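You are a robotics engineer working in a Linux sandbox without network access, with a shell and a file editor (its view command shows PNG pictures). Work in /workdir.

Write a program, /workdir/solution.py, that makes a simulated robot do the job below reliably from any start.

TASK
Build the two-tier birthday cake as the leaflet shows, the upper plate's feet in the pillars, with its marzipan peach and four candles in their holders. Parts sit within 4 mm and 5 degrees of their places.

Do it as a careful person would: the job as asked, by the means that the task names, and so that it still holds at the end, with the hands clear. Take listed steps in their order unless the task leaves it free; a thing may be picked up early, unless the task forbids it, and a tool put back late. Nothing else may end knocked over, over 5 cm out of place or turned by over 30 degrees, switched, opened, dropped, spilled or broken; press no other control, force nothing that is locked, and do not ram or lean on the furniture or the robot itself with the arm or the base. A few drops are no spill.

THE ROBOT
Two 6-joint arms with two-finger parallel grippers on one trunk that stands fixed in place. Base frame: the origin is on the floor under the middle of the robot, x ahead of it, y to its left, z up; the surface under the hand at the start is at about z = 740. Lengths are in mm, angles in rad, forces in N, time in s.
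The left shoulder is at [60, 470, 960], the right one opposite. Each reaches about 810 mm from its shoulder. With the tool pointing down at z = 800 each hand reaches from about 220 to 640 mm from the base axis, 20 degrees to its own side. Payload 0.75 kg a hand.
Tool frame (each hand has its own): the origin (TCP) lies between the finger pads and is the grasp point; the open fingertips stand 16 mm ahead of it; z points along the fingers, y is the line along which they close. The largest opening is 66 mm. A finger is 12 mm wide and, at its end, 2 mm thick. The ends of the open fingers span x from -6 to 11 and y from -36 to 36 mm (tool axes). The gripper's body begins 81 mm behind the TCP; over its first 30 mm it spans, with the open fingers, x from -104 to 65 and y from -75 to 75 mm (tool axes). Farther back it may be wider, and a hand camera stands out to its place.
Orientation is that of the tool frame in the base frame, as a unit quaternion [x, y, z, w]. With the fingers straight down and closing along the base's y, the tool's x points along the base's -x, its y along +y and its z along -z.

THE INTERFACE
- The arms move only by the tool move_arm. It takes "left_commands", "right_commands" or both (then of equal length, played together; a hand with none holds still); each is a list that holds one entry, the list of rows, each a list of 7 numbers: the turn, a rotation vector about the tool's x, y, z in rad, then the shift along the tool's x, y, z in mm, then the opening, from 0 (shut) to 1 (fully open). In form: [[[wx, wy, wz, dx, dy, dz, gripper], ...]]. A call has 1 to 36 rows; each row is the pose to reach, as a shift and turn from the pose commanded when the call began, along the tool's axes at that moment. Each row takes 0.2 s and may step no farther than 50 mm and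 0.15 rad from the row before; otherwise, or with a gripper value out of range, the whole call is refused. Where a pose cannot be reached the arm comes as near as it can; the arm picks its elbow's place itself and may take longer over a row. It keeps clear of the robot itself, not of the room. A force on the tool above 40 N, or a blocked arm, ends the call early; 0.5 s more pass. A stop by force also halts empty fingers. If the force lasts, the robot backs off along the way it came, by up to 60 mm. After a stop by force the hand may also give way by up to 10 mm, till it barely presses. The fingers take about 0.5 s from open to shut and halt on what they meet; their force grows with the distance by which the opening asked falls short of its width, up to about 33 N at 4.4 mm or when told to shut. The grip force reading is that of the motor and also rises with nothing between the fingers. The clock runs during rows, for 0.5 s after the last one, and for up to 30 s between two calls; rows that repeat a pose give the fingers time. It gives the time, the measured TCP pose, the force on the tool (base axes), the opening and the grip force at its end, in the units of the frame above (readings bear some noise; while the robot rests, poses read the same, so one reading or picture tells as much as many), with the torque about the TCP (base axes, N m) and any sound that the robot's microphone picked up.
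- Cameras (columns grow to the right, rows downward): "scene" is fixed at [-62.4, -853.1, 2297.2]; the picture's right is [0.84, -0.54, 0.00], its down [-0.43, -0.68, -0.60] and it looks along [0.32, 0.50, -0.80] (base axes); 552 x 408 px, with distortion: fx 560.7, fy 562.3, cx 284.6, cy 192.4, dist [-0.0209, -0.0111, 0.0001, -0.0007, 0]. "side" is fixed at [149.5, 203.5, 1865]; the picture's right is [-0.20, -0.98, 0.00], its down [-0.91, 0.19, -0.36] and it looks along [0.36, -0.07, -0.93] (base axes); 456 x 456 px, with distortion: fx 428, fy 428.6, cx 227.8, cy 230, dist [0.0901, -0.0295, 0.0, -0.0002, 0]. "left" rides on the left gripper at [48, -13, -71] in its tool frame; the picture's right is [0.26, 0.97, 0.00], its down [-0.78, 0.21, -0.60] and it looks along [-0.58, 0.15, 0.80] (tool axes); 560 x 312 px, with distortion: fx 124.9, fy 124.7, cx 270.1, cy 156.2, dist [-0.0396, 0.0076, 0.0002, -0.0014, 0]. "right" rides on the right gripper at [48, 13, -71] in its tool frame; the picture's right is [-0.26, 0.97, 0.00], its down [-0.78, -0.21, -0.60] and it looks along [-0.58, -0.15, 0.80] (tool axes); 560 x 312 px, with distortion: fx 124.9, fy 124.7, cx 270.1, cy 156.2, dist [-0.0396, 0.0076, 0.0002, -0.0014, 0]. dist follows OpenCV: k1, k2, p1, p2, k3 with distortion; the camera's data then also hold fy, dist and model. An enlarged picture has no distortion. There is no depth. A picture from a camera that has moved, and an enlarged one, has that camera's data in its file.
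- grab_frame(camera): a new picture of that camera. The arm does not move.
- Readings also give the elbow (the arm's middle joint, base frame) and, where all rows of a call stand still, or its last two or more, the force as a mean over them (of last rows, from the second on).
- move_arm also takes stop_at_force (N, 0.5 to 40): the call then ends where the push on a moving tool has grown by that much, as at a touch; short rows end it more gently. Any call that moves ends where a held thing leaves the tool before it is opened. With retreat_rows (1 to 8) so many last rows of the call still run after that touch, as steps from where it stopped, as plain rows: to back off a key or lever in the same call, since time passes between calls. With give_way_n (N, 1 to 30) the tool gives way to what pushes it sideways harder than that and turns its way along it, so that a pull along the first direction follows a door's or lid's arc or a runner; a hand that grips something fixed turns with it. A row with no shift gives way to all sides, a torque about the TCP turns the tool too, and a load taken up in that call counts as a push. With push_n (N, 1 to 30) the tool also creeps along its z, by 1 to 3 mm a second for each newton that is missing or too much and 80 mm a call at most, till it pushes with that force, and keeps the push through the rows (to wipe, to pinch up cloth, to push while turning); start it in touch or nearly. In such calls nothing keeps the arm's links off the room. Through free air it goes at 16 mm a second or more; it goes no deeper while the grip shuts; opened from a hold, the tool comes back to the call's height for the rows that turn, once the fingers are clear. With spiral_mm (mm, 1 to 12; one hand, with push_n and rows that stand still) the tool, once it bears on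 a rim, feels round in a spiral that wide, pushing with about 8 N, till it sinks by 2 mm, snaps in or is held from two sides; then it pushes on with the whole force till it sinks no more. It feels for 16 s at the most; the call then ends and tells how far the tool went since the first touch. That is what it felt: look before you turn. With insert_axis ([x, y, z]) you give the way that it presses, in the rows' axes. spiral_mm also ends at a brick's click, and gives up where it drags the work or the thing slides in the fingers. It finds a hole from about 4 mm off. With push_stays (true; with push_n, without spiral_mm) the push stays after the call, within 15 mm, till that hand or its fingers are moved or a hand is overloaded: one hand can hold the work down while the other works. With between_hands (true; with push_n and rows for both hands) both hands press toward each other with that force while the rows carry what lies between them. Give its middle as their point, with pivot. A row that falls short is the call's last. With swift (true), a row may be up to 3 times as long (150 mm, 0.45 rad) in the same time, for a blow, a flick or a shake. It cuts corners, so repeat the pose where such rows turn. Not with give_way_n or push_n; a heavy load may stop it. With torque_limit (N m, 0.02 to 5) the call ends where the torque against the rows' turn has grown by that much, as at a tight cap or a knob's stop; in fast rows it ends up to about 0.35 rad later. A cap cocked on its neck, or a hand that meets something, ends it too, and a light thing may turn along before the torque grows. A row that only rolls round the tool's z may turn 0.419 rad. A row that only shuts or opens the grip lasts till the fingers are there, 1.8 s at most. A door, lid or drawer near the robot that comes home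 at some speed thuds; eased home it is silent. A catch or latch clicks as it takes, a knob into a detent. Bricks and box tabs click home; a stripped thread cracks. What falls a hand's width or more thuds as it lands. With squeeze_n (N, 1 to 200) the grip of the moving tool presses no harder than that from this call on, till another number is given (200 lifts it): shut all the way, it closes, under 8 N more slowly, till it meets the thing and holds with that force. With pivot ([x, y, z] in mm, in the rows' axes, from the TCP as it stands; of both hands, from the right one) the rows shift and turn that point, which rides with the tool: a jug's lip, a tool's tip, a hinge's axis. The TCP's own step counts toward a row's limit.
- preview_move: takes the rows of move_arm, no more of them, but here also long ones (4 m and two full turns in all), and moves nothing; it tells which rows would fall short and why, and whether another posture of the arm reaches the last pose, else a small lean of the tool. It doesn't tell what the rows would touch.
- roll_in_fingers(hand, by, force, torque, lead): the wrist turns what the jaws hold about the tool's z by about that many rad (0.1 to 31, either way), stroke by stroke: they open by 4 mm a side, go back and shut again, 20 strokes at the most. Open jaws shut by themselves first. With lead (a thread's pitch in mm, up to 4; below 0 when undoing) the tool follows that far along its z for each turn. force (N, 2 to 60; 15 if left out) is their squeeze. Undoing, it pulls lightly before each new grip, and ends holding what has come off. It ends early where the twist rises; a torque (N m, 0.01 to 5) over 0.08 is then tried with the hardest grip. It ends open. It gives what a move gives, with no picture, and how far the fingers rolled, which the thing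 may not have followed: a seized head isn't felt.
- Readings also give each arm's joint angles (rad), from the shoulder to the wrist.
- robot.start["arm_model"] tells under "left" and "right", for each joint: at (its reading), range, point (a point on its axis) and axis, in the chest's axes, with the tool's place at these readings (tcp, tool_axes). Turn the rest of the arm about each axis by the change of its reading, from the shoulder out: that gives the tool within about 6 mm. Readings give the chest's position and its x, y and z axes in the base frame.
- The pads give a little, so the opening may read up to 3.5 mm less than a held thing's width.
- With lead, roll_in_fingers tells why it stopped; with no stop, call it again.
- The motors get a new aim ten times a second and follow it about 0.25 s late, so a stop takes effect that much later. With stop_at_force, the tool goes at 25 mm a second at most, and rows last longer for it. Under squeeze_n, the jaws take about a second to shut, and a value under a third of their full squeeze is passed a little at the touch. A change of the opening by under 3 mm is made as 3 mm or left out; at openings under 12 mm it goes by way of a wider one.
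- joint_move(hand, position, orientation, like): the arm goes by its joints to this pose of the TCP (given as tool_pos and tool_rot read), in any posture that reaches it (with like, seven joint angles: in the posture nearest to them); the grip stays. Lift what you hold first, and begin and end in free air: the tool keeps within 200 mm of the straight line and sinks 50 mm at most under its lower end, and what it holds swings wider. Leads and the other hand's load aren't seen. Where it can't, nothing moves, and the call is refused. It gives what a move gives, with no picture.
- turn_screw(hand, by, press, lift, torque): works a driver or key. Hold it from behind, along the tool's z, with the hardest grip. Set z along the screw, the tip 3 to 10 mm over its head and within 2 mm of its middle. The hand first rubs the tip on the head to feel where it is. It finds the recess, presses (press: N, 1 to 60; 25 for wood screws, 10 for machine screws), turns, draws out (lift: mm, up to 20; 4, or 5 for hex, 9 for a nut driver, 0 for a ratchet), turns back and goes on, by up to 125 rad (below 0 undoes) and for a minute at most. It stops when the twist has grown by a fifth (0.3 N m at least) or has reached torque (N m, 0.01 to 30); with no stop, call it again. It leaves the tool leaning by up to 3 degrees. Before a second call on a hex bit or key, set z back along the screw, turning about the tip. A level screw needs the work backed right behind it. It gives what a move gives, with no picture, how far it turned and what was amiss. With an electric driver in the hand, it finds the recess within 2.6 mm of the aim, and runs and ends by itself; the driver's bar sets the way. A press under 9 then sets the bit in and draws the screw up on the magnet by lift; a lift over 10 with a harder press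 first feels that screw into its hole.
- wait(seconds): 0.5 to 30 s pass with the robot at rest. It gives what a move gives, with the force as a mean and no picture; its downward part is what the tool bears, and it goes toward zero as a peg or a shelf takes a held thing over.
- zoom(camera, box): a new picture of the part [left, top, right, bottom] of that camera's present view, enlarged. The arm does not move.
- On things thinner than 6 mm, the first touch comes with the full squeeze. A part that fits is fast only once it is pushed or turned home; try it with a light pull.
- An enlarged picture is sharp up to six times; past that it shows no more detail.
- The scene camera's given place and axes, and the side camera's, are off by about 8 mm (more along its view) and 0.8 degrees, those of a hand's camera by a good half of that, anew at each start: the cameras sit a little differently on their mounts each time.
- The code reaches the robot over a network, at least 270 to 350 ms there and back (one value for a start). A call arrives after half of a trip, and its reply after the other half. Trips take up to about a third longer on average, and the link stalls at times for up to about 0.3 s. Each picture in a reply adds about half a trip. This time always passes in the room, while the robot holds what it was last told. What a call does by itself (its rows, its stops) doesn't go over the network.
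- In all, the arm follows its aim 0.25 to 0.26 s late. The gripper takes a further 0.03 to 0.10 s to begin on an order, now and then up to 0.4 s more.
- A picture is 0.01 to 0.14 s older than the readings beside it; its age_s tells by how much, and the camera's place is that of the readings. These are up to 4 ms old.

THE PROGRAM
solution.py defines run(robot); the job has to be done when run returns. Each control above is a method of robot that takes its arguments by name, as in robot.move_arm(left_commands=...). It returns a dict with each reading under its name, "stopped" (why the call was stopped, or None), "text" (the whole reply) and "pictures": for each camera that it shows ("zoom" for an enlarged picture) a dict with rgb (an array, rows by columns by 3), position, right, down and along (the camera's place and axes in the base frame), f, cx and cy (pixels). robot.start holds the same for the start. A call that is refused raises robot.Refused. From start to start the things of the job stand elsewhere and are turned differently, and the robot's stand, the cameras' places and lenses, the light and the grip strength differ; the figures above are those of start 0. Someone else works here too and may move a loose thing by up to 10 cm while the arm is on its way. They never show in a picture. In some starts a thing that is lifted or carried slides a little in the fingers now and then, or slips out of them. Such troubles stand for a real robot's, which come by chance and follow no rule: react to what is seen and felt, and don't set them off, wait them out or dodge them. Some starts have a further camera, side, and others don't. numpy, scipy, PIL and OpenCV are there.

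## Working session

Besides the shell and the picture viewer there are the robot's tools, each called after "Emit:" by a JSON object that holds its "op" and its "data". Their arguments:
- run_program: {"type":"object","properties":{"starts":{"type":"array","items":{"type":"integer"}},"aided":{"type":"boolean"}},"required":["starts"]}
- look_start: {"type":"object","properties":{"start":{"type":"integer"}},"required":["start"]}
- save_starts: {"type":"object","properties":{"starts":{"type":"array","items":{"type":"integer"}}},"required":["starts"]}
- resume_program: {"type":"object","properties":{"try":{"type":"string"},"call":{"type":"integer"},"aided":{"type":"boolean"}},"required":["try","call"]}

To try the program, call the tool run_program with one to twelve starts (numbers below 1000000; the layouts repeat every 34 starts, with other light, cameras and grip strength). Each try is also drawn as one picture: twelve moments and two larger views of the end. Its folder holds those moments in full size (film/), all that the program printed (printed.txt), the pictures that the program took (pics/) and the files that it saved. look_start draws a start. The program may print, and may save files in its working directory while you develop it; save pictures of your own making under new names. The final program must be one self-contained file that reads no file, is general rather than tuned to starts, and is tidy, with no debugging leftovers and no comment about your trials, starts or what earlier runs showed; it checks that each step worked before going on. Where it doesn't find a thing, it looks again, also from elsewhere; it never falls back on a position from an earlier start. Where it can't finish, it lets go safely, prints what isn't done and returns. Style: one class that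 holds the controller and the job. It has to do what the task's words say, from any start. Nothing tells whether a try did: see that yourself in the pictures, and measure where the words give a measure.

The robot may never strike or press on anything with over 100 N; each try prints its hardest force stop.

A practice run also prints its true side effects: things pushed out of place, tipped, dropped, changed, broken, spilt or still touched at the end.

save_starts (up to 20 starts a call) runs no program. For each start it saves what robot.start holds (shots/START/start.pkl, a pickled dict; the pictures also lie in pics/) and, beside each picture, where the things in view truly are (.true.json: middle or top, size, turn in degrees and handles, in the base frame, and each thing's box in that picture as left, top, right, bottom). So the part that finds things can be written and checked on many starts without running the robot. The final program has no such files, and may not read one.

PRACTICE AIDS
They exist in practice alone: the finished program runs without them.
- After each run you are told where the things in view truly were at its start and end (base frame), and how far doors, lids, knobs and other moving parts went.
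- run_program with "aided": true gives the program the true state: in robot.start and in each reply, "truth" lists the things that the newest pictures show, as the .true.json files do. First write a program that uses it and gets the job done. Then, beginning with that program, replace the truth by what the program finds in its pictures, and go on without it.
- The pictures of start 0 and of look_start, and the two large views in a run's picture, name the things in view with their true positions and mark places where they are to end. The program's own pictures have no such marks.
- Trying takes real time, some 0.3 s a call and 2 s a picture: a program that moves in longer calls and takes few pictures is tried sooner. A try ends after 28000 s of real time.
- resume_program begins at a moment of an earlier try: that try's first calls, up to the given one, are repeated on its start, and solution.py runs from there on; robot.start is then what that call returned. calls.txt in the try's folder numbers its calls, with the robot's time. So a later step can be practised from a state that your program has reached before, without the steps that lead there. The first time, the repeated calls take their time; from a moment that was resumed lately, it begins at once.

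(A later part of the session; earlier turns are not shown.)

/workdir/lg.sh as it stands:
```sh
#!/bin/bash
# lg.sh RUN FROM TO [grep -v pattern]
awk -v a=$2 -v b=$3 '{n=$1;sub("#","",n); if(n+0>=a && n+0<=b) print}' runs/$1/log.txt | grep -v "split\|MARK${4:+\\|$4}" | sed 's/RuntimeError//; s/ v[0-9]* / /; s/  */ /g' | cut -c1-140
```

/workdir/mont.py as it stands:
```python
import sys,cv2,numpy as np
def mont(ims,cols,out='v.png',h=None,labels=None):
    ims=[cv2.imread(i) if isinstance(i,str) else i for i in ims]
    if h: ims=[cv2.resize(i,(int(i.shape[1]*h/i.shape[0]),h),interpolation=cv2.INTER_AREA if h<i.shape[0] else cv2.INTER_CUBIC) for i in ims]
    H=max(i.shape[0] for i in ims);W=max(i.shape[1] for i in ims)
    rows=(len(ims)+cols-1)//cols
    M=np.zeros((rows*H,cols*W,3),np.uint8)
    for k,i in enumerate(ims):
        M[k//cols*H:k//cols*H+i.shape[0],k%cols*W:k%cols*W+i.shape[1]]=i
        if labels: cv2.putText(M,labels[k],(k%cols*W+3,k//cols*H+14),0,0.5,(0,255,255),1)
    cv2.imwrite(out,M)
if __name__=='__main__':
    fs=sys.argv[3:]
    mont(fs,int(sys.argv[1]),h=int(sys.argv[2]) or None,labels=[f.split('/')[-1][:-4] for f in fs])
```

```bash
cd /workdir; cat src/50_survey.py
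```

```text
    # ------------------------------------------------------------ finding things

    def sweep(self):
        """Yields views of the whole table from the hands' cameras, from new places each time."""
        for arm in self.arms.values():
            self.park(self.other(arm))
            for x, y in ((380, 400), (620, 400), (620, 130), (380, 130)):
                point = np.array([x, -arm.side * y, TABLE])
                self.vantage(arm, point, 100, (300, 400), (0.95, 1.5))
                yield self.look(arm.name, point, 190)

    def spot(self, name, shape, views, top, headings=(0.0,)):
        """Where on the table the outline of a thing agrees best with the views."""
        x, y, heading = grid(np.arange(280, 860, 14.0), np.arange(-550, 620, 14.0), headings)
        frames = pose(turn(2, heading), np.c_[x, y, np.full(len(x), top)])
        for solid in self.solids("table", "unknown", "riser", name, *self.parts):
            frames = frames[distance_from(solid, frames[:, :3, 3] * [1, 1, 0] + (TABLE + 46) * UP) > 10]
        shares = np.zeros(len(frames))
        for view in views:
            seen = np.flatnonzero(in_picture(view, project(view, frames[:, :3, 3])))
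            for batch in (seen[k:k + 500] for k in range(0, len(seen), 500)):
                shares[batch] += agreement(shape[::len(shape) // 40 | 1], view, frames[batch], 12.0).clip(0) ** 2
        frames, broods = frames[np.argsort(-shares)], [self.places[name]] if name in self.places else []
        for _ in range(3):
            near = norm((frames - frames[0])[:, :3, 3]) < 160
            frames, broods = frames[~near], broods + [frames[near][:30]]
        fits = np.array([fit_outline(shape, views, brood, [10, 10, 0, 0, 0, 0.1], finest=2.0)[0] for brood in broods])
        shares = np.mean([[agreement(shape, view, fits, width) for view in views] for width in (2.0, 7.0)], axis=0)
        return fits[np.sum(shares ** 5, axis=0).argmax()]

    def find_cake(self, name):
        """Looks for a cake with one camera after the other, till its pattern of holes is seen."""
        fixed = (self.look(camera, np.array([530.0, 200.0, TABLE]), 450)
                 for camera in self.lenses if camera not in self.arms)
        for view in itertools.chain(fixed, self.sweep(), self.sweep()):
            guess = self.spot(name, OUTLINES[name], [view], HOLES[name].top)
            seen = sight(self.look(view.camera, guess[:3, 3], HOLES[name].size + 25), name, guess, slack=0.12)
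            if seen:
                self.places[name] = seen.pose
                return
        raise RuntimeError(f"the {name} is nowhere to be seen")

    def calibrate(self):
        """Learns the errors of both arms from many views of the cakes' holes."""
        sightings = []
        for arm in self.arms.values():
            self.park(self.other(arm))
            names = ["large cake"] * 11
            if arm is self.nearest_arm(self.places["small cake"][:3, 3]):
                names += ["small cake"] * 4
            used = [self.joints(arm)]

            def sameness(q, lines, lengths):
                return -norm((q[:, None] - used) * [3, 3, 2, 0.7, 1, 0.5]).min(axis=1).clip(0, 1.5)

            for name in names:
                known = sum(seen.view.camera == arm.name and seen.name == name for seen in sightings)
                guess, size = self.places[name], HOLES[name].size
                self.vantage(arm, guess[:3, 3], size, (170 if known else 260, 340), (0.6, 1.5), sameness)
                used.append(self.joints(arm))
                view = self.look(arm.name, guess[:3, 3], size + (10 if known > 2 else 30 if known else 70))
                seen = sight(view, name, guess, slack=0.08 if known > 2 else 0.22)
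                if seen:
                    sightings.append(seen)
                    if known < 3:
                        self.adjust(sightings)
            if sum(seen.view.camera == arm.name for seen in sightings) < 7:
                raise RuntimeError(f"the {arm.name} camera saw the cakes too seldom")
        if self.adjust(sightings) > 1.5:
            raise RuntimeError("the views of the cakes do not agree")

    def adjust(self, sightings):
        """Fits the errors of the arms and the places of the cakes to sightings of holes. Returns the misfit."""
        arms, names = list(self.arms.values()), sorted({seen.name for seen in sightings})
        spreads = [ARM_SPREAD] * 2 + [np.array([100.0, 100.0, 1.0])] * len(names)
        cuts, spread = np.cumsum([len(part) for part in spreads])[:-1], np.concatenate(spreads)

        def unpack(x):
            values = np.split(x * spread, cuts)
            return values[:2], {name: nudged(self.places[name], np.r_[value[:2], 0, 0, 0, value[2]])
                                for name, value in zip(names, values[2:])}

        def misfit(x):
            values, places = unpack(x)
            misses = [x]
            for arm, errors in zip(arms, values):
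                own = [seen for seen in sightings if seen.view.camera == arm.name]
                frames = self.camera_pose(arm.name, np.reshape([seen.view.joints for seen in own], (-1, 6)), errors)
                for seen, frame in zip(own, frames):
                    holes = outward(places[seen.name], HOLES[seen.name].points[seen.index])
                    miss = (project(seen.view, holes, frame) - seen.pixels).ravel()
                    miss /= 0.3 + 0.15 * scale_at(seen.view, seen.pose[:3, 3])
                    misses.append(miss / (1 + np.mean(miss ** 2) / 4) ** 0.25)
            return np.concatenate(misses)

        first = np.concatenate([arm.errors for arm in arms] + [np.zeros(3 * len(names))])
        result = least_squares(misfit, first / spread, method="lm", ftol=1e-5)
        values, places = unpack(result.x)
        self.places.update(places)
        for arm, errors in zip(arms, values):
            arm.errors = errors
        return np.sqrt(np.mean(result.fun[len(spread):] ** 2))

    def survey(self):
        """Calibrates the arms and finds out what stands on the table."""
        for arm in self.arms.values():
            self.park(arm)
        for name in HOLES:
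            self.find_cake(name)
        self.calibrate()
        self.places["room"] = pose(np.eye(3), self.places["large cake"][:3, 3])
        self.places["riser"] = self.places["small cake"]
        self.take_stock()

    def take_stock(self):
        """Looks over the table for the leaflet, the blocks and every part whose place is not known."""
        views = list(self.sweep())
        self.places["leaflet"] = self.spot("leaflet", OUTLINES["leaflet"], views, TABLE, np.linspace(-0.6, 0.6, 13))
        for name in BLOCKS:
            views += self.find_block(name, views)
        self.places.pop("unknown", None)
        self.study_loose_parts()
        for kind in PARTS:
            self.search(kind, views)

    def find_block(self, name, views):
        """Finds a block with the parts that have not been taken from it. Returns close views of it."""
        block = BLOCKS[name]
        left = [part for part in self.of_kind(block.kind) if part.slot is not None]
        shape = np.vstack([OUTLINES[name]] + [standing(block.kind, block.places[part.slot]) for part in left])
        guess = self.spot(name, shape, views, block.top, HEADINGS[::2])
        views = next(self.close_views(guess[:3, 3], 100))
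        frame, shares = fit_outline(shape, views, guess, [8, 8, 0, 0, 0, 0.05], finest=1.0)
        if shares.max() > 0.35:
            self.places[name] = turned_like(frame, self.places.get(name, frame), block.period)
            for part in left:
                part.sure = part.pose is not None or "unknown" in self.places
                part.pose = self.places[name] @ pose(np.eye(3), block.places[part.slot])
        elif left:
            raise RuntimeError(f"the {name} was not found")
        return views

    def of_kind(self, kind):
        return [part for part in self.parts if part.kind == kind]

    def close_views(self, point, size):
        """Yields two, three and four close views of a point, which may be moved meanwhile, each from another side."""
        carrier, views = self.carrier(), []
        arm = self.other(carrier) if carrier else self.nearest_arm(point)

        def sameness(q, lines, lengths):
            return lengths / 250 + sum(2 * np.clip(1 - angle_between(lines, point - view.pose[:3, 3]), 0, 1)
                                       for view in views)

        self.park(self.other(arm))
        for _ in range(4):
            self.vantage(arm, point, size, (100 + size, 280 + size), (0.5, 1.45 if len(views) < 2 else 1.0), sameness)
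            views.append(self.look(arm.name, point, size + 10))
            if len(views) > 1:
                yield views

    def blots(self, kind, views):
        """Yields the places where the views show something of a part's colour and size, the likeliest first."""
        model, cell = PARTS[kind], 2.5
        x, y = np.meshgrid(np.arange(200, 850, cell), self.places["room"][1, 3] + np.arange(-680, 590, cell))
        points = np.dstack([x, y, np.full(x.shape, TABLE)])
        for solid in self.solids("table", "stand", "room", "leaflet", *self.parts):
            over = distance_from(solid, points * [1, 1, 0] + solid.pose[2, 3] * UP) < 0
            points[over, 2] = points[over, 2].clip(solid.pose[2, 3] + solid.half[-1])
        points += model.rest[1] * UP
        body, around = (cv2.getStructuringElement(cv2.MORPH_ELLIPSE, (int(size / cell) | 1,) * 2)
                        for size in (model.girth, 45))
        found = []
        for view in views:
            image = np.nan_to_num(tint(model.paint, colours_at(view, points)), nan=20.0).clip(0)
            image = cv2.morphologyEx(cv2.morphologyEx(image, cv2.MORPH_TOPHAT, around), cv2.MORPH_OPEN, body)
            image = cv2.GaussianBlur(np.where(image < 8, image, 0), (0, 0), model.girth / cell / 2)
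            peaks = (image == ndimage.maximum_filter(image, 7)) & (image > 0.25)
            found += zip(image[peaks], points[peaks], itertools.repeat(view))
        for _, point, view in sorted(found, key=lambda blot: -blot[0]):
            if distance_to(self.solids(), np.linspace(point, view.pose[:3, 3], 150)).min() > 2.5:
                yield point

    def search(self, kind, views):
        """Finds the missing parts of a kind, by a close look at whatever resembles them in the views."""
        tried = []
        for point in self.blots(kind, views):
            missing = [part for part in self.of_kind(kind) if part.pose is None]
            if not missing or len(tried) >= 8:
                return
            if all(norm(point - old) > 15 for old in tried):
                tried.append(point)
                missing[0].pose, missing[0].sure = pose(np.eye(3), point - PARTS[kind].middle * UP), False
                self.study(missing[0])

    def match(self, part, views, guess, shift, tilt, covers=()):
        """Fits the outline of a part, as far as it does not stick in something, near a guessed pose."""
        shape, model = OUTLINES[part.kind], PARTS[part.kind]
        room = distance_to([*covers, *self.solids("table", part)], outward(guess, shape[:, :3]))
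        shown = room > -np.maximum(shape[:, 3] / 2, 1.5)
        shape = shape[shown] if shown.mean() > 0.3 else shape
        middle, both = model.middle * UP, views[0].camera != views[-1].camera

        def doubt(frames):
            return 0.02 * norm((inward(guess, outward(frames, middle)) - middle) / [3, 3, 6]) ** 2

        fit = fit_outline(shape, views, guess, [shift] * 3 + [tilt] * 3, model.middle, 1.0 if both else 0.5,
                          keep_range=len(views) == 1, doubt=doubt)
        return triangulate(shape, views, fit[0], model.ends, model.middle) if both else fit

    def guesses(self, part, views):
        """Poses of a part, turned every way, about the places near it where the views agree on its colour."""
        model = PARTS[part.kind]
        points = middle_of(part) + self.random.normal(size=(30000, 3)) * [18, 18, 12]
        values = np.array([np.nan_to_num(tint(model.paint, colours_at(view, points))) for view in views])
        values = np.sort(values - np.median(values, axis=1, keepdims=True).clip(0), axis=0)[-2].clip(0.02, 1.5)
        values *= distance_to(self.solids(part), points) > 0.6 * model.girth
        middles = self.random.choice(points, 1500, p=values ** 4 / np.sum(values ** 4))
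        leanings = np.repeat([[1, 1, 1], [1, 1, 0.05], [1, 1, 9]], [600, 700, 200], axis=0)
        axes = unit(self.random.normal(size=(1500, 3)) * leanings)
        return pose(upright(axes), middles - model.middle * axes)

    def study(self, part):
        """Finds out exactly how a part lies. One that is not there counts as missing."""
        model, shape, point = PARTS[part.kind], OUTLINES[part.kind], middle_of(part)
        others = [hull for other in self.of_kind(part.kind)
                  if other is not part and other.pose is not None and other.sure for hull in hulls(other)]
        for views in self.close_views(point, 20 + np.ptp(model.ends) / 2):
            views = [blanked(view, others) for view in views]
            fresh = fit_outline(shape, views, self.guesses(part, views), [3] * 3 + [0.2] * 3, model.middle)[0]
            frame, shares = max((self.match(part, views, guess, 3.0, 0.2) for guess in (part.pose, fresh)),
                                key=lambda fit: fit[1].sum())
            ball_only = part.kind == "peach" and shares.max() < 0.6 and len(views) < 4
            if np.sort(shares)[-2] > (0.5 if model.paint == WHITE else 0.56 - 0.06 * len(views)) and not ball_only:
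                self.settle(part, frame)
                return
            if shares.max() < 0.25:
                break
            point[:] = outward(frame, model.middle * UP)
        part.pose = part.seat = None

    def study_loose_parts(self):
        for part in self.parts:
            if part.pose is not None and not part.sure:
                self.study(part)

    def settle(self, part, frame, slack=5.0):
        """Notes where a part was seen, and the seat that it rests in, if any."""
        model = PARTS[part.kind]
        part.pose, part.sure, part.seat = frame, True, None
        leaning = model.slender and angle_between(frame[:3, 2], UP) > 0.075
        for index in self.free_seats(part.kind):
            miss = middle_of(part) - outward(self.seat(part.kind, index), model.middle * UP)
            if norm(miss[:2]) < slack and -4 < miss[2] < 2.8 and not leaning:
                part.seat = index

    def confirm(self, part, index, views):
        """Checks by the views, or else by closer ones, where a part is that should be in a seat."""
        frame, shares = self.match(part, views, self.seat(part.kind, index), 1.5, 0.0)
        self.settle(part, frame, 2.5)
        if shares.max() < 0.3 or part.seat is None:
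            self.study(part)

    def seated_on(self, name):
        return [part for part in self.parts if part.seat is not None and PARTS[part.kind].cake == name]

    def cake_outline(self, name):
        """A cake's empty holes and what stands in the others."""
        model, seated = HOLES[name], self.seated_on(name)
        places = np.reshape([PARTS[part.kind].seats[part.seat] for part in seated], (-1, 3))
        shape = [standing(part.kind, place) for part, place in zip(seated, places)]
        shape += [rim(DARK, hole, model.radius, 20) for hole in model.points if np.all(norm(places - hole) > 10)]
        return np.vstack(shape)

    def track(self, name, views, shift=0.0):
        """Follows a cake that may have turned, and slid a little more or less than the shift."""
        old, shape = self.places[name], self.cake_outline(name)
        if name == "small cake":
            shape = np.vstack([shape, OUTLINES["plate"]])
        turns = pose(turn(2, np.linspace(-0.75, 0.75, 21)), np.zeros(3))
        new, shares = fit_outline(shape, views, shifted(old, shift) @ turns, [4, 4, 3 * (len(views) > 1), 0, 0, 0.04])
        if shares.max() < 0.3:
            raise RuntimeError(f"the {name} is not where it was")
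        self.move_cake(name, turned_like(new, old, np.pi / 2))

    def move_cake(self, name, new):
        """Notes a new pose of a cake and of all that goes with it."""
        old = self.places[name]
        change, shift = new @ np.linalg.inv(old), (new - old)[:3, 3]
        names = list(HOLES) if self.stacked() else [name]
        if name == "small cake" and self.on_riser() and norm(shift) > 22:
            names.append("riser")
        for moved in names:
            own = change if moved == name == "small cake" else shifted(change, -shift * UP)
            self.places[moved] = own @ self.places[moved]
            for part in self.seated_on(moved):
                part.pose = own @ part.pose

    def inspect(self, name):
        """Looks again where a cake stands and whether its parts are in their seats. A candle vouches for its holder."""
        old = self.places[name]
        views = next(self.close_views(old[:3, 3], 80))
        try:
            self.track(name, views)
        except RuntimeError:
            place = self.spot(name, OUTLINES[name], next(self.close_views(old[:3, 3], 150)), old[2, 3])[:3, 3]
            views = next(self.close_views(place, 120))
            self.track(name, views, place - old[:3, 3])
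        for part in reversed(self.seated_on(name)):
            if part.kind != "holder" or part.seat in self.free_seats("candle"):
                self.confirm(part, part.seat, views)
        for part in self.parts:
            for index in self.free_seats(part.kind) if PARTS[part.kind].cake == name else ():
                seat = self.seat(part.kind, index)
                if part.pose is None and not self.carrier():
                    frame, shares = self.match(part, views, seat, 1.5, 0.0)
                    if shares.mean() > 0.45:
                        self.settle(part, frame)
                elif part.pose is not None and part.seat is None and norm((part.pose - seat)[:3, 3]) < 12:
                    self.confirm(part, index, views)
```

```bash
cd /workdir; cat src/60_parts.py
```

```text
    # ------------------------------------------------------------ planning

    def seat(self, kind, index):
        """The pose in which a part rests in one of its seats."""
        model = PARTS[kind]
        return pose(np.eye(3), outward(self.places[model.cake], model.seats[index]))

    def free_seats(self, kind):
        """The empty seats for a kind of part, those first that the others would be in the way of."""
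        free = set(range(len(PARTS[kind].seats))) - {part.seat for part in self.of_kind(kind)}
        shoulder = self.nearest_arm(self.places["large cake"][:3, 3]).shoulder
        return sorted(free, key=lambda index: -norm(self.seat(kind, index)[:3, 3] - shoulder))

    def holds_for(self, kind, index):
        """All ways for an arm to hold a part, each rated by how well it serves at the seat."""
        model = PARTS[kind]
        frame, ways = shifted(self.seat(kind, index), model.drop * UP), []
        for arm, grip in itertools.product(self.arms.values(), model.grips):
            way = grasps(*grip)
            scores = rate(arm, frame @ way.tools, way.width, model.spare, self.solids("table"))[0]
            way.arm, way.at_seat = arm, scores.max(axis=1)
            ways.append(way)
        return ways

    def best_take(self, part, frame, ways, enough):
        """The best way to take a part that lies like that. Its worth is over 2 if it also serves at the seat."""
        best = Record(worth=-np.inf, part=part)
        floor = min(TABLE - 2.5, outward(frame, PARTS[part.kind].middle * UP)[2] - 4.5)
        for way in ways:
            scores, postures = rate(way.arm, frame @ way.tools, way.width, SPARE, self.solids("table", part), floor)
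            use = np.where(way.at_seat >= enough, 2.5 + way.at_seat + way.liking, way.for_table)
            worth = np.where(scores >= 0, scores + use[:, None], -np.inf)
            choice = np.unravel_index(worth.argmax(), worth.shape)
            if worth[choice] > best.worth:
                best = Record(worth=worth[choice], part=part, arm=way.arm, width=way.width, bite=way.bite,
                              tool=way.tools[choice], postures=postures[choice])
        return best

    def best_put(self, arm, frame):
        """How well the arm can bring its load to a pose, turned about its axis at will, and in which postures."""
        tools = frame @ pose(turn(2, HEADINGS), np.zeros(3)) @ np.linalg.inv(arm.load.pose)
        scores, postures = rate(arm, tools, arm.load.width, PARTS[arm.load.kind].spare, self.solids("table"))
        return scores.max(), postures[scores.argmax()]

    def pushes(self, arm, part):
        """Yields straight pushes to different places, those first that have most room and end most in the open."""
        count, draw, girth = 12000, self.random.uniform, PARTS[part.kind].girth
        solids, beads, middle = self.solids("table", part), load_beads(part), middle_of(part)
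        axes = attitude(bearing(middle - arm.shoulder) + draw(-2, 2, count), draw(0.5, 1.5, count), draw(0, 6.3, count))
        tools = pose(axes, middle - axes @ [PAD_MIDDLE, 0, FINGERTIP])
        handy = rate(arm, tools, 0, 0, solids, lift=0)[0] >= 0
        ways, lengths = ring(1.0, count), draw(18, 65, (count, 1))
        room = distance_to(solids, beads[:, :3] + np.linspace(0, lengths * ways, 7)[:, :, None]) - beads[:, 3]
        free = np.all(room > room[0].clip(max=0) - 1 - 4 * (beads[:, 3] < girth), axis=(0, 2))
        if not (handy.any() and free.any()):
            return
        tools, chosen = self.random.choice(tools[handy], count), self.random.choice(np.flatnonzero(free), count)
        ways, lengths = ways[chosen], lengths[chosen]
        overhang = np.sum(-tools[:, :3, 2] * ways, axis=1, keepdims=True).clip(0)
        tools = shifted(tools, girth * draw(-0.4, 0.3 + overhang) * UP)
        starts = shifted(tools, -(girth + draw(3, 22, lengths.shape)) * ways)
        ends = shifted(tools, (lengths - girth) * ways)
        stages = (starts, self.solids("table")), ((starts + ends) / 2, solids), (ends, solids)
        scores, postures = zip(*(rate(arm, stage, 0, 0, near, TABLE - 1, 0) for stage, near in stages))
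        openness = distance_to(solids, middle + lengths * ways + 10 * UP).clip(0, 35)
        worth = np.min(scores, axis=0) + openness / 20 + 0.4 * np.abs(np.sum(tools[:, :3, 1] * ways, axis=1))
        worth[(np.min(scores, axis=0) < 0) | (np.ptp(postures, axis=0).max(axis=(1, 2)) > 0.9)] = -np.inf
        while worth.max() > -np.inf:
            best = worth.argmax()
            yield Record(worth=worth[best], arm=arm, behind=postures[0][best, BEHIND], start=starts[best],
                         end=ends[best], shift=lengths[best] * ways[best])
            worth[norm(lengths * ways - lengths[best] * ways[best]) < 12] = -np.inf

    # ------------------------------------------------------------ handling parts

    def fill(self, kind):
        """Seats all parts of a kind. One that can't be taken as its seat needs it is first laid down another way."""
        relays = 0
        while self.still_to_seat(kind):
            index = self.free_seats(kind)[0]
            ways = self.holds_for(kind, index)
            enough = max(way.at_seat.max(initial=0) for way in ways) * 0.75 ** (relays + 1)
            arm = self.carrier() or self.fetch(kind, ways, enough)
            score, postures = self.best_put(arm, shifted(self.seat(kind, index), PARTS[kind].drop * UP))
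            relays = 0 if score >= 0.6 * enough else relays + 1
            if relays > 5:
                raise RuntimeError(f"no hand can bring a {kind} to its seat")
            if relays:
                self.lay_down(arm, ways, enough)
            else:
                self.insert(arm, index, postures)

    def still_to_seat(self, kind):
        """Whether a seat is empty, once all parts that may have moved have been looked for."""
        if not self.carrier():
            self.study_loose_parts()
            if any(part.pose is None for part in self.of_kind(kind)):
                self.take_stock()
        return bool(self.free_seats(kind))

    def fetch(self, kind, ways, enough):
        """Picks up a loose part of a kind: one on the cake, else the handiest. Returns the arm that holds it."""
        def urgency(take):
            return take.worth + 9 * (norm(inward(self.places["large cake"], middle_of(take.part))[:2]) < 95)

        for _ in range(5):
            take = max((self.best_take(part, part.pose, ways, enough) for part in self.of_kind(kind)
                        if part.pose is not None and part.seat is None), key=urgency, default=None)
            if take is None:
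                raise RuntimeError(f"a {kind} is missing")
            if take.worth > -np.inf and take.part.misses < 2:
                self.pick(take)
                return take.arm
            self.shove(take.part, ways)
        raise RuntimeError(f"no {kind} is within reach")

    def shove(self, part, ways):
        """Pushes a part that can't be taken where it lies to where it can, with the shut fingertips."""
        def gain(push):
            return push.worth + max(self.best_take(part, shifted(part.pose, push.shift), ways, np.inf).worth, -2)

        part.misses = 0
        pushes = [push for arm in self.arms.values() for push in itertools.islice(self.pushes(arm, part), 12)]
        if not pushes:
            raise RuntimeError(f"no hand can get at the {part.kind}")
        push = max(pushes, key=gain)
        arm = push.arm
        self.park(self.other(arm))
        self.grip(arm, 0, GENTLE)
        self.travel(arm, push.behind)
        arm.way_out, part.sure = self.tool(arm), False
        self.glide(arm, push.start, within=1.2)
        self.glide(arm, push.end, stride=6)
        part.pose, arm.way_out = shifted(part.pose, push.shift), backed(push.end, STANDOFF)
        self.withdraw(arm)
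        self.grip(arm, WIDEST)
        self.study(part)

    def pick(self, take):
        arm, part, model = take.arm, take.part, PARTS[take.part.kind]
        self.park(self.other(arm))
        self.grip(arm, take.width + SPARE)
        self.travel(arm, take.postures[BEHIND])
        part.sure = False
        view = self.look(arm.name, middle_of(part), 20 + np.ptp(model.ends) / 5)
        frame, shares = self.match(part, [view], part.pose, 3.0, 0.0)
        if shares[0] < 0.24 or norm((frame - part.pose)[:3, 3]) > (7 if shares[0] > 0.45 else 4):
            raise RuntimeError(f"the {part.kind} does not lie as it did")
        part.pose, goal, arm.way_out = frame, frame @ take.tool, self.tool(arm)
        part.misses += 1
        too_low = min(TABLE + 0.3, middle_of(part)[2] - 2.5) - outward(goal, finger_points(arm.opening))[:, 2].min()
        self.glide(arm, shifted(goal, max(too_low, 0) * UP), within=0.9)
        self.grip(arm, 0, model.force)
        if not -4 < self.gap(arm) - take.width < 3:
            raise RuntimeError(f"the {arm.name} hand missed the {part.kind}")
        tool = self.tool(arm)
        arm.load = Record(kind=part.kind, part=part, width=take.width, bite=take.bite, tries=0,
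                          pose=shifted(np.linalg.inv(take.tool), inward(tool, goal[:3, 3]) * [1, 0, 1]))
        part.pose, part.seat, part.slot, part.misses = None, None, None, 0
        arm.way_out = shifted(tool, LIFT * UP)
        self.withdraw(arm)

    def withdraw(self, arm):
        """Leaves a narrow place by the way that was noted on coming there."""
        goal, arm.way_out = arm.way_out, None
        self.glide(arm, goal)

    def release(self, arm, *spares):
        """Lets go of a part, opening by so much in turn, and draws the fingers back from it."""
        load, tool = arm.load, self.tool(arm)
        load.part.pose, load.part.sure, arm.load = tool @ load.pose, False, None
        for spare in spares:
            self.grip(arm, load.width + spare)
        arm.way_out = backed(tool, STANDOFF)
        self.withdraw(arm)

    def lay_down(self, arm, ways=(), enough=0.0):
        """Lays the load on a free spot of the table, if possible so that it can be taken from there to its seat."""
        load, model = arm.load, PARTS[arm.load.kind]
        tilt = np.clip(model.rest[0], *(np.arccos(-load.pose[2, 2]) + np.array([-0.65, 0.65])))
        height = TABLE + max(model.rest[1], load.bite, *(2 + (model.middle - np.array(model.ends)) * np.cos(tilt))) + 1
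        spots = np.c_[self.random.uniform([250, -350], [600, 450], (400, 2)), np.full(400, height)]
        room = distance_to(self.solids("table"), spots)
        spots = spots[np.argsort(np.abs(spots[:, 1]) / 10 - room.clip(0, 60 + np.ptp(model.ends) / 2))[:40]]
        options = []
        for spot, heading in zip(spots, 2.4 * np.arange(len(spots))):
            axes = turn(2, heading) @ turn(1, tilt)
            frame = pose(axes, spot - model.middle * axes[:, 2])
            score, postures = self.best_put(arm, frame)
            if score >= 0:
                options.append((score / 2 + max(self.best_take(load.part, frame, ways, enough).worth, 0), postures))
            if sum(worth > 4 for worth, _ in options) >= 2:
                break
        if not options:
            raise RuntimeError(f"there is no place to lay the {load.kind} down")
        postures = max(options, key=lambda option: option[0])[1]
        self.park(self.other(arm))
        self.travel(arm, postures[ABOVE])
        arm.way_out = self.tool(arm)
        self.glide(arm, tool_pose(arm, postures[THERE]), within=1.5)
        self.glide(arm, shifted(self.tool(arm), -4 * UP), learn=False)
        self.relax(arm)
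        self.release(arm, 3, 20)

    def watch(self, arm, postures, point, size, slopes):
        """Brings the other hand's camera to where it sees the arm at work at a point, from the side."""
        own = self.camera_pose(arm.name, postures[THERE])[:3, 3]
        others = self.neighbour(self.other(arm))
        others += [solid for q in postures for solid in arm_solids(arm, q, self.gap(arm))]

        def sameness(q, lines, lengths):
            return lengths / 200 + 1.5 * np.cos(bearing(lines) - bearing(point - own)) ** 2

        self.grip(self.other(arm), WIDEST)
        self.vantage(self.other(arm), point, size, (100 + size, 400 + size), slopes, sameness, others)

    def both_views(self, point, margin, trims=(0.0, 0.0)):
        """A view from each hand, its camera's place corrected by its trim."""
        views = [self.look(name, point, margin) for name in self.arms]
        for view, trim in zip(views, trims):
            view.pose = shifted(view.pose, trim)
        return views

    def sight_seat(self, kind, index):
        """Sees with both cameras where a seat is. Returns the trims with which they agree on it."""
        name, place = PARTS[kind].cake, PARTS[kind].seats[index]
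        cake, shape = self.places[name], self.cake_outline(name)
        shape = np.repeat(shape, np.where(norm((shape[:, :3] - place)[:, :2]) < 10, 2, 1), axis=0)
        seat, views = outward(cake, place), self.both_views(cake[:3, 3], HOLES[name].size)
        frames, shares = zip(*(fit_outline(shape, [view], cake, [3, 3, 2, 0, 0, 0.015]) for view in views))
        axes, shares = np.array([sight_axes(view, seat) for view in views]), np.ravel(shares)
        misses, weights = np.einsum("vij,vj->vi", axes, outward(np.array(frames), place) - seat), np.array([1.0, 0.3])
        if shares.max() < 0.25:
            raise RuntimeError(f"the {name} is not where it was")
        for least in (0.25, shares.max()):
            axes[shares < least] = 0
            terms = (axes * weights[:, None] * [1, 1, 0]).reshape(4, 3)
            slide = np.linalg.solve(terms.T @ terms + 0.02 * np.eye(3), terms.T @ (misses * weights).ravel())
            trims = np.einsum("vij,vi->vj", axes, axes @ slide - misses)
            if norm(trims).max() < 3:
                break
        self.move_cake(name, shifted(cake, slide))
        return trims

    def sight_load(self, arm, trims, play):
        """Sees a held part with both cameras. Returns its pose, that in the hand, and how plain each view shows it."""
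        load, model = arm.load, PARTS[arm.load.kind]
        self.relax(arm)
        point = outward(self.tool(arm) @ load.pose, (np.mean(model.ends) - 3) * UP)
        views = self.both_views(point, np.ptp(model.ends) / 2 + 12, trims)
        tool = tool_pose(arm, next(view.joints for view in views if view.camera == arm.name))
        covers = placed(tool, [ball(12.5, 8.0)]) if model.slender else []
        frame, shares = self.match(load.part, views, tool @ load.pose, play, 0.05 * play, covers)
        return frame, np.linalg.inv(tool) @ frame, shares

    def over_seat(self, arm, index, height):
        """The tool pose that holds the load upright at a height over a seat."""
        frame, place = self.tool(arm) @ arm.load.pose, self.seat(arm.load.kind, index)[:3, 3]
        return pose(swing(frame[:3, 2], UP) @ frame[:3, :3], place + height * UP) @ np.linalg.inv(arm.load.pose)

    def line_up(self, arm, index, trims):
        """Brings the tip of the load close over the mouth of a seat."""
        load, model = arm.load, PARTS[arm.load.kind]
        for _ in range(3):
            self.glide(arm, self.over_seat(arm, index, model.depth + 15))
            believed = load.pose
            _, held, shares = self.sight_load(arm, trims, 2.0 + 2.0 * load.tries)
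            if shares.min() < 0.12 or shares.mean() < 0.22:
                raise RuntimeError(f"the {load.kind} can't be made out in the hand")
            load.pose = held
            if angle_between(held[:3, 2], believed[:3, 2]) > 0.45:
                load.tries = TRIES
                raise RuntimeError(f"the {load.kind} sits askew in the hand")
            if norm(outward(held - believed, model.ends[0] * UP)) < 2:
                break
        for height in (11, 7, 3.5):
            self.glide(arm, self.over_seat(arm, index, model.depth + height))

    def insert(self, arm, index, postures):
        """Puts the load into a seat, guided by both cameras."""
        load, part, model = arm.load, arm.load.part, PARTS[arm.load.kind]
        load.tries += 1
        if distance_to(self.solids(), outward(self.seat(load.kind, index), (model.middle + 8) * UP)) < 5:
            raise RuntimeError(f"something lies in the {load.kind}'s seat")
        self.park(self.other(arm))
        self.travel(arm, postures[ABOVE])
        arm.way_out = self.tool(arm)
        self.glide(arm, self.over_seat(arm, index, max(model.depth + 15, 60 - model.middle)))
        self.relax(arm)
        self.watch(arm, postures, self.seat(load.kind, index)[:3, 3] + 20 * UP, HOLES[model.cake].size, (0.45, 0.8))
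        trims = self.sight_seat(load.kind, index)
        seat = self.seat(load.kind, index)[:3, 3]
        self.line_up(arm, index, trims)
        for height in np.unique(np.maximum(model.depth - np.array([3, 6, 10, 18, 26]), model.drop))[::-1]:
            self.glide(arm, self.over_seat(arm, index, height), learn=False)
            if (self.tool(arm) @ load.pose)[2, 3] > seat[2] + height + 5.5:
                break
        point = (model.ends[0] if model.slender else model.middle) * UP
        miss = outward(self.sight_load(arm, trims, 2.5)[0], point) - seat - point
        if miss[2] > model.depth - 3.5 or norm(miss[:2]) > 1.5 + load.tries:
            raise RuntimeError(f"the {load.kind} does not go into its seat")
        self.release(arm, model.spare)
        self.confirm(part, index, self.both_views(seat + model.middle * UP, np.ptp(model.ends) / 2 + 8, trims))
        if part.seat != index:
            raise RuntimeError(f"the {part.kind} is not home in its seat")
```

```bash
cd /workdir; ./lg.sh 046_start61 490 900 "confirm"; ls runs/046_start61 runs/046_start61/film; sed -n 560,600p runs/046_start61/calls.txt | cut -c1-200
```

```text
#492 track large cake [-0.14 0.32 0. 0.14] [0.62 0.62]
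#499 track small cake [-0.19 -0. -0.95 0.16] [0.66 0.76]
#499 PLATE 1 head -10->-4 twist 0 worth 2.27 [616.26 424.6 832.05]
#514 at [-0.5 -0.4 -1.7] 0.1
#518 at [-0.3 -0.5 -0.4] 0.3
 #521 STOP stopped in row 2 (left hand): the held thing left the tool; the commanded pose is now the measured one
#522 clasp reach 30.8 43.8 2.2
#524 at [1.2 0.2 0.6] 0.5
#525 at [2.1 0.5 1.4] 0.5
#526 at [ 1.8 -0.6 1.8] 0.4
#529 f38 plate [598.8, 427.1, 784.5] t0.0@-0 in tool [ 3.28 -21.64 49.23] [-0.94 -0.41 1.41 0. 0. 0.24] [0.31]
#535 at [ 0.8 -0.2 0.6] 0.2
#539 at [ 0.4 -0.6 0.2] 0.3
 #542 STOP stopped in row 3 (left hand): the held thing left the tool; the commanded pose is now the measured one
#543 clasp reach 14 44.4 2.5
#557 track large cake [-0.36 0.51 0. -0.08] [0.62]
#568 SETBACK ('drill') ['stack', 'lower_plate']
#583 track large cake [-0.18 -0.51 0. 0.21] [0.61 0.61]
#598 at [-0.9 -1.9 1.2] 0.2
#601 at [-0.4 -1. 1.7] 0.4
#603 at [-0.5 -1.7 0.2] 0.3
#605 at [-0.2 -1.2 1.6] 0.6
#607 at [ 0.1 -1.6 3.7] 0.7
#626 track large cake [ 0.62 0.01 0. -0.24] [0.63 0.68]
#634 track small cake [0. 0. 0. 0.] [0.09 0.15]
#651 track small cake [0. 0. 0. 0.] [0.16 0.17]
#651 SETBACK ('the small cake is not where it was') ['stack', 'inspect', 'track']
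#662 track large cake [-0.19 -0.19 0. 0.36] [0.62 0.69]
#669 track large cake [ 0.11 -0.41 0. -0.17] [0.58 0.62]
#676 track small cake [0. 0. 0. 0.] [0.2 0.12]
#693 track small cake [0. 0. 0. 0.] [0.17 0.25]
#693 SETBACK ('the small cake is not where it was') ['stack', 'inspect', 'track']
#701 track large cake [-0.22 0.9 0. -0.37] [0.61 0.61]
#708 track large cake [ 0.21 -0.26 0. 0.08] [0.62 0.61]
#717 track small cake [0. 0. 0. 0.] [0.09 0.19]
#733 track small cake [0. 0. 0. 0.] [0.23 0.13]
#733 SETBACK ('the small cake is not where it was') ['stack', 'inspect', 'track']
#744 track large cake [-0.12 -0.08 0. 0.06] [0.65 0.68]
#751 track large cake [-0.05 0.09 0. 0.09] [0.68 0.59]
#759 track small cake [0. 0. 0. 0.] [0.15 0.08]
#774 track small cake [ 46.8 -61.89 -4.46 -44.81] [0.11 0.31]
#774 PLATE -1 head -40->-79 twist 0 worth 2.17 [645.56 365.22 829. ]
#789 at [-0. -0.2 -1. ] 0.2
#793 at [0.6 0.1 1.4] 0.7
 #795 STOP stopped in row 3 (left hand): the held thing left the tool; the commanded pose is now the measured one
#797 clasp reach 14 47.0 5.6
#810 track large cake [-0.14 0.16 0. 0.03] [0.65]
 #816 STOP stopped (left hand): the held thing left the tool; the commanded pose is now the measured one
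 #817 SOUND heard: thud
#822 f71 plate [531.3, 47.7, 903.6] t15.9@-48 in tool [ 2.44 25.59 22.27] [ 8.15 -1.29 -3.52 9.87 12.77 -22.87] [0.25]
#834 at [ 1.4 1.3 -1.4] 0.5
#836 f72 plate [521.6, 24.9, 895.1] t17.6@-64 in tool [19.18 15.43 30.24] [ -5.58 -28.22 7.04 15.94 7.2 1.4 ] [0.31]
 #839 STOP stopped (left hand): the force on the tool passed its limit at 40 N (the readings are from after the stop); th
#839 SETBACK ('stopped (left hand): the force on the tool passed its limit at 40 N (the readings are from after the stop); the commanded pos
#857 track large cake [0. 0. 0. 0.] [0.28 0.22]
#878 track large cake [ 18.98 -34.39 0. 0.86] [0.64 0.71]
#883 track large cake [ 0.6 0.36 0. -0.62] [0.59]
#894 f77 plate [561.8, 20.2, 903.0] t16.6@-107 in tool [ 7.06 35.16 8.7 ] [ 5.03 -1.71 -29.37 19.44 0.21 -28.29] [0.31]
#894 SETBACK ('the left arm cannot follow the line') ['stack', 'lower_plate', 'glide']
runs/046_start61:
calls.txt
film
film.png
log.txt
m236.pkl
m296.pkl
m358.pkl
m415.pkl
m480.pkl
m568.pkl
m651.pkl
m693.pkl
m733.pkl
m839.pkl
m894.pkl
pics
printed.txt
solution.py
state.pkl

runs/046_start61/film:
00_0s.png
01_35s.png
02_83s.png
03_120s.png
04_170s.png
05_263s.png
06_406s.png
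07_556s.png
08_686s.png
09_802s.png
10_989s.png
11_1153s.png
560 725.6 s joint_move
561 726.9 s joint_move
562 728.2 s joint_move
563 729.5 s joint_move
564 730.8 s joint_move
565 732.1 s joint_move
566 733.1 s joint_move
567 734.2 s joint_move
568 735.3 s joint_move
569 736.3 s joint_move
570 737.4 s joint_move
571 738.5 s joint_move
572 739.5 s joint_move
573 740.6 s joint_move
574 741.6 s joint_move
575 742.7 s joint_move
576 744.1 s joint_move
577 745.1 s joint_move
578 745.6 s zoom
579 747.5 s joint_move
580 749.2 s joint_move
581 750.9 s joint_move
582 752.0 s joint_move
583 752.2 s zoom
584 754.9 s joint_move
585 756.5 s joint_move
586 758.0 s joint_move
587 759.5 s joint_move
588 760.5 s joint_move
589 761.8 s joint_move
590 763.0 s joint_move
591 764.2 s joint_move
592 765.4 s joint_move
593 766.6 s joint_move
594 767.9 s joint_move
595 769.0 s joint_move
596 770.2 s joint_move
597 771.2 s joint_move
598 772.5 s joint_move
599 773.7 s joint_move
600 774.9 s joint_move
```

```bash
cd /workdir; cat show.py fits.py off.py; grep -n "^#6[0-5][0-9] " runs/046_start61/log.txt | cut -c1-100 | head -30
```

```text
from off import *
s=load(sys.argv[1] if 'start' in sys.argv[1] else sys.argv[1]+'_*');tags=sys.argv[4:]
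V=[(i,v) for i,v in enumerate(s.views) if (v.tag in tags or str(i) in tags or (not tags and v.tag!='cal'))]
mont([v.rgb[:,:,::-1].astype(np.uint8).copy() for i,v in V],int(sys.argv[2]),h=int(sys.argv[3]),labels=[f'{i} {v.tag} {v.camera}' for i,v in V])
from off import *
s=load(sys.argv[1]);ims=[];lab=[]
for i in sys.argv[4:]:
    kind,ids,F,F0,tag=s.fits[int(i)]
    for j in ids:
        sh=OUTLINES[kind] if kind in PARTS else np.vstack([OUTLINES['plate']]+[rim(DARK,h,3.9,12) for h in HOLES[kind].points])
        im=draw(s.views[j],sh,F);c=int(np.clip(project(s.views[j],F[:3,3])[0],180,380))
        ims.append(im[:,c-180:c+180]);lab.append(f'f{i} v{j} {tag} {s.views[j].camera}')
mont(ims,int(sys.argv[2]),h=int(sys.argv[3]),labels=lab)
from dev import *
from mont import mont
import glob
def load(run):
    d=pickle.load(open(glob.glob(f'/workdir/runs/{run}/state.pkl')[0],'rb'))
    s=Dev.__new__(Dev);s.__dict__.update(d)
    for v in s.views: v.rgb=v.rgb.astype(np.float32);v.logs=np.log(v.rgb+12)
    return s
def planeview(v,O,U,V,ur,vr,k,step,gamma=1):
    a,b=np.meshgrid(np.arange(*ur,1/k),np.arange(*vr,1/k))
    uv=project(v,O+a[...,None]*U+b[...,None]*V).astype(np.float32)
    im=cv2.remap((255*(v.rgb[:,:,::-1]/255)**gamma).astype(np.uint8),uv[...,0],uv[...,1],cv2.INTER_CUBIC)
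    for x in range(int(np.ceil(ur[0]/step))*step,ur[1],step): c=int(round((x-ur[0])*k));im[::5,c]=(0,255,255);cv2.putText(im,str(x),(c,im.shape[0]-3),0,.35,(0,255,255))
    for y in range(int(np.ceil(vr[0]/step))*step,vr[1],step): r=int(round((y-vr[0])*k));im[r,::5]=(0,255,255);cv2.putText(im,str(y),(0,r),0,.35,(0,255,255))
    return im

def draw(v,shape,F,im=None,col=(255,0,255)):
    im=v.rgb[:,:,::-1].astype(np.uint8).copy() if im is None else im
    got=[];old=cv2.remap
    def spy(a,m,*r,**k): got.append(m);return old(a,m,*r,**k)
    cv2.remap=spy;agreement(shape,v,F[None],0);cv2.remap=old
    for p in got[0][0]:
        if np.abs(p).max()<2000: cv2.circle(im,tuple(int(x) for x in (p*16).round()),16,col,-1,cv2.LINE_AA,4)
    return im

def mark(name):
    s=Dev.__new__(Dev);s.__dict__.update(pickle.load(open(f'/workdir/runs/{name}.pkl','rb')));s.views=[];s.fits=[];return s
115:#601 v103   at [-0.4 -1.   1.7] 0.4
116:#603 v103   at [-0.5 -1.7  0.2] 0.3
117:#605 v103   at [-0.2 -1.2  1.6] 0.6
118:#607 v103   at [ 0.1 -1.6  3.7] 0.7
119:#626 v105  track large cake [ 0.62  0.01  0.   -0.24] [0.63 0.68]
120:#626 v105  f43 confirm pillar [489.2, 79.7, 850.6] t0.0@0 [0.66 0.65] d [-0.4 -0.   0.6]
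121:#626 v105  f44 confirm pillar [491.2, -4.7, 849.9] t0.0@0 [0.54 0.65] d [ 0.5  0.4 -0.1]
122:#626 v105  f45 confirm pillar [574.5, 80.6, 849.8] t0.0@0 [0.64 0.7 ] d [-0.  -0.2 -0.2]
123:#626 v105  f46 confirm pillar [575.5, -3.5, 849.8] t0.0@0 [0.63 0.71] d [-0.1  0.5 -0.2]
124:#634 v107  track small cake [0. 0. 0. 0.] [0.09 0.15]
125:#651 v111  track small cake [0. 0. 0. 0.] [0.16 0.17]
126:#651 v111 SETBACK RuntimeError('the small cake is not where it was') ['stack', 'inspect', 'track
127:#651 v111 MARK 1110 s cpu 87
```

View /workdir/runs/046_start61/film.png

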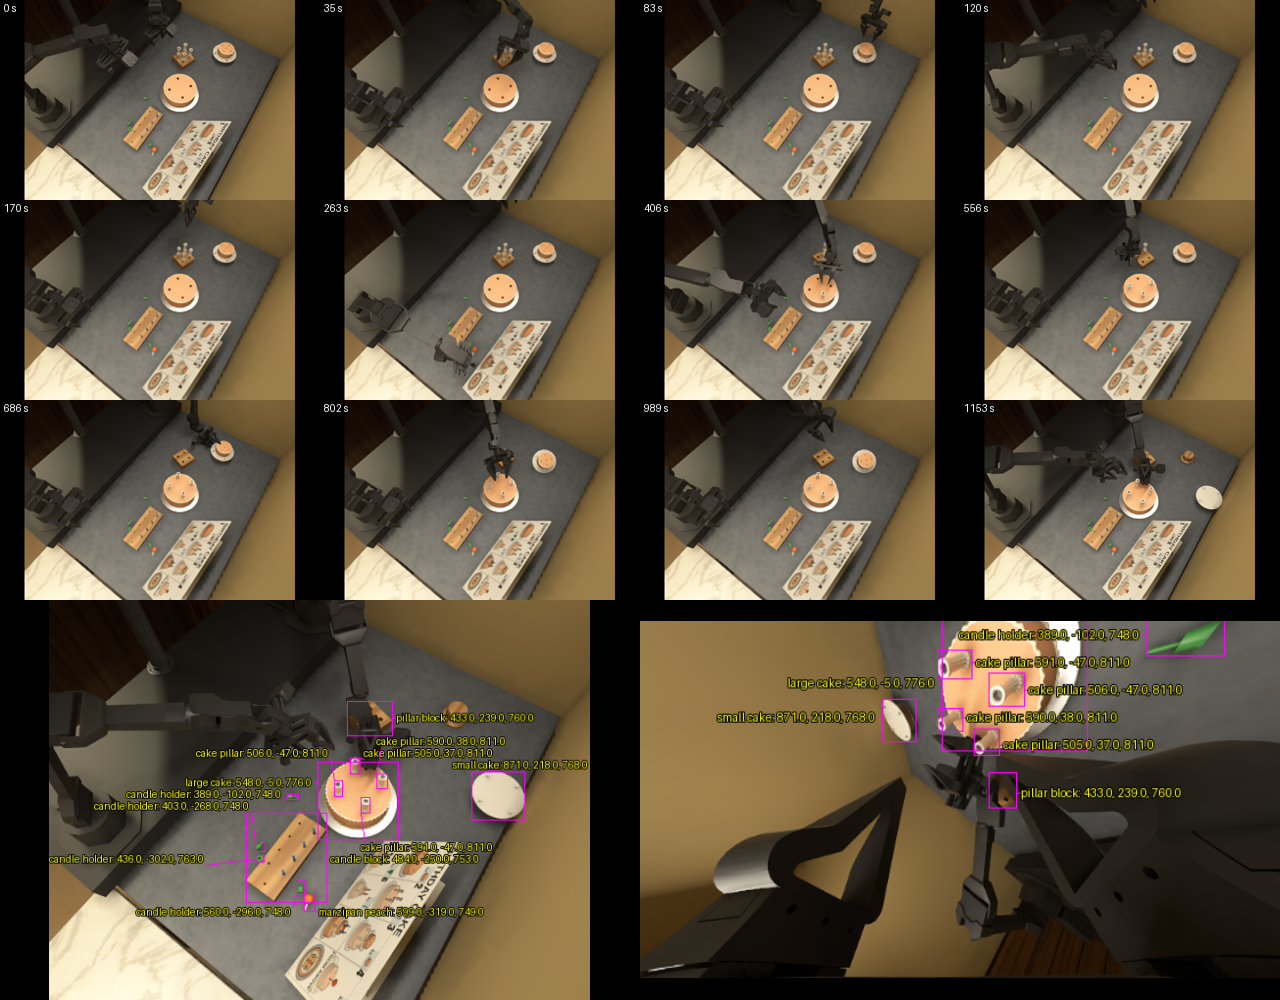

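```bash
cd /workdir; python3 show.py 046_start61 2 300 97 98 106 107 110 111
```

```text
(no output)
```

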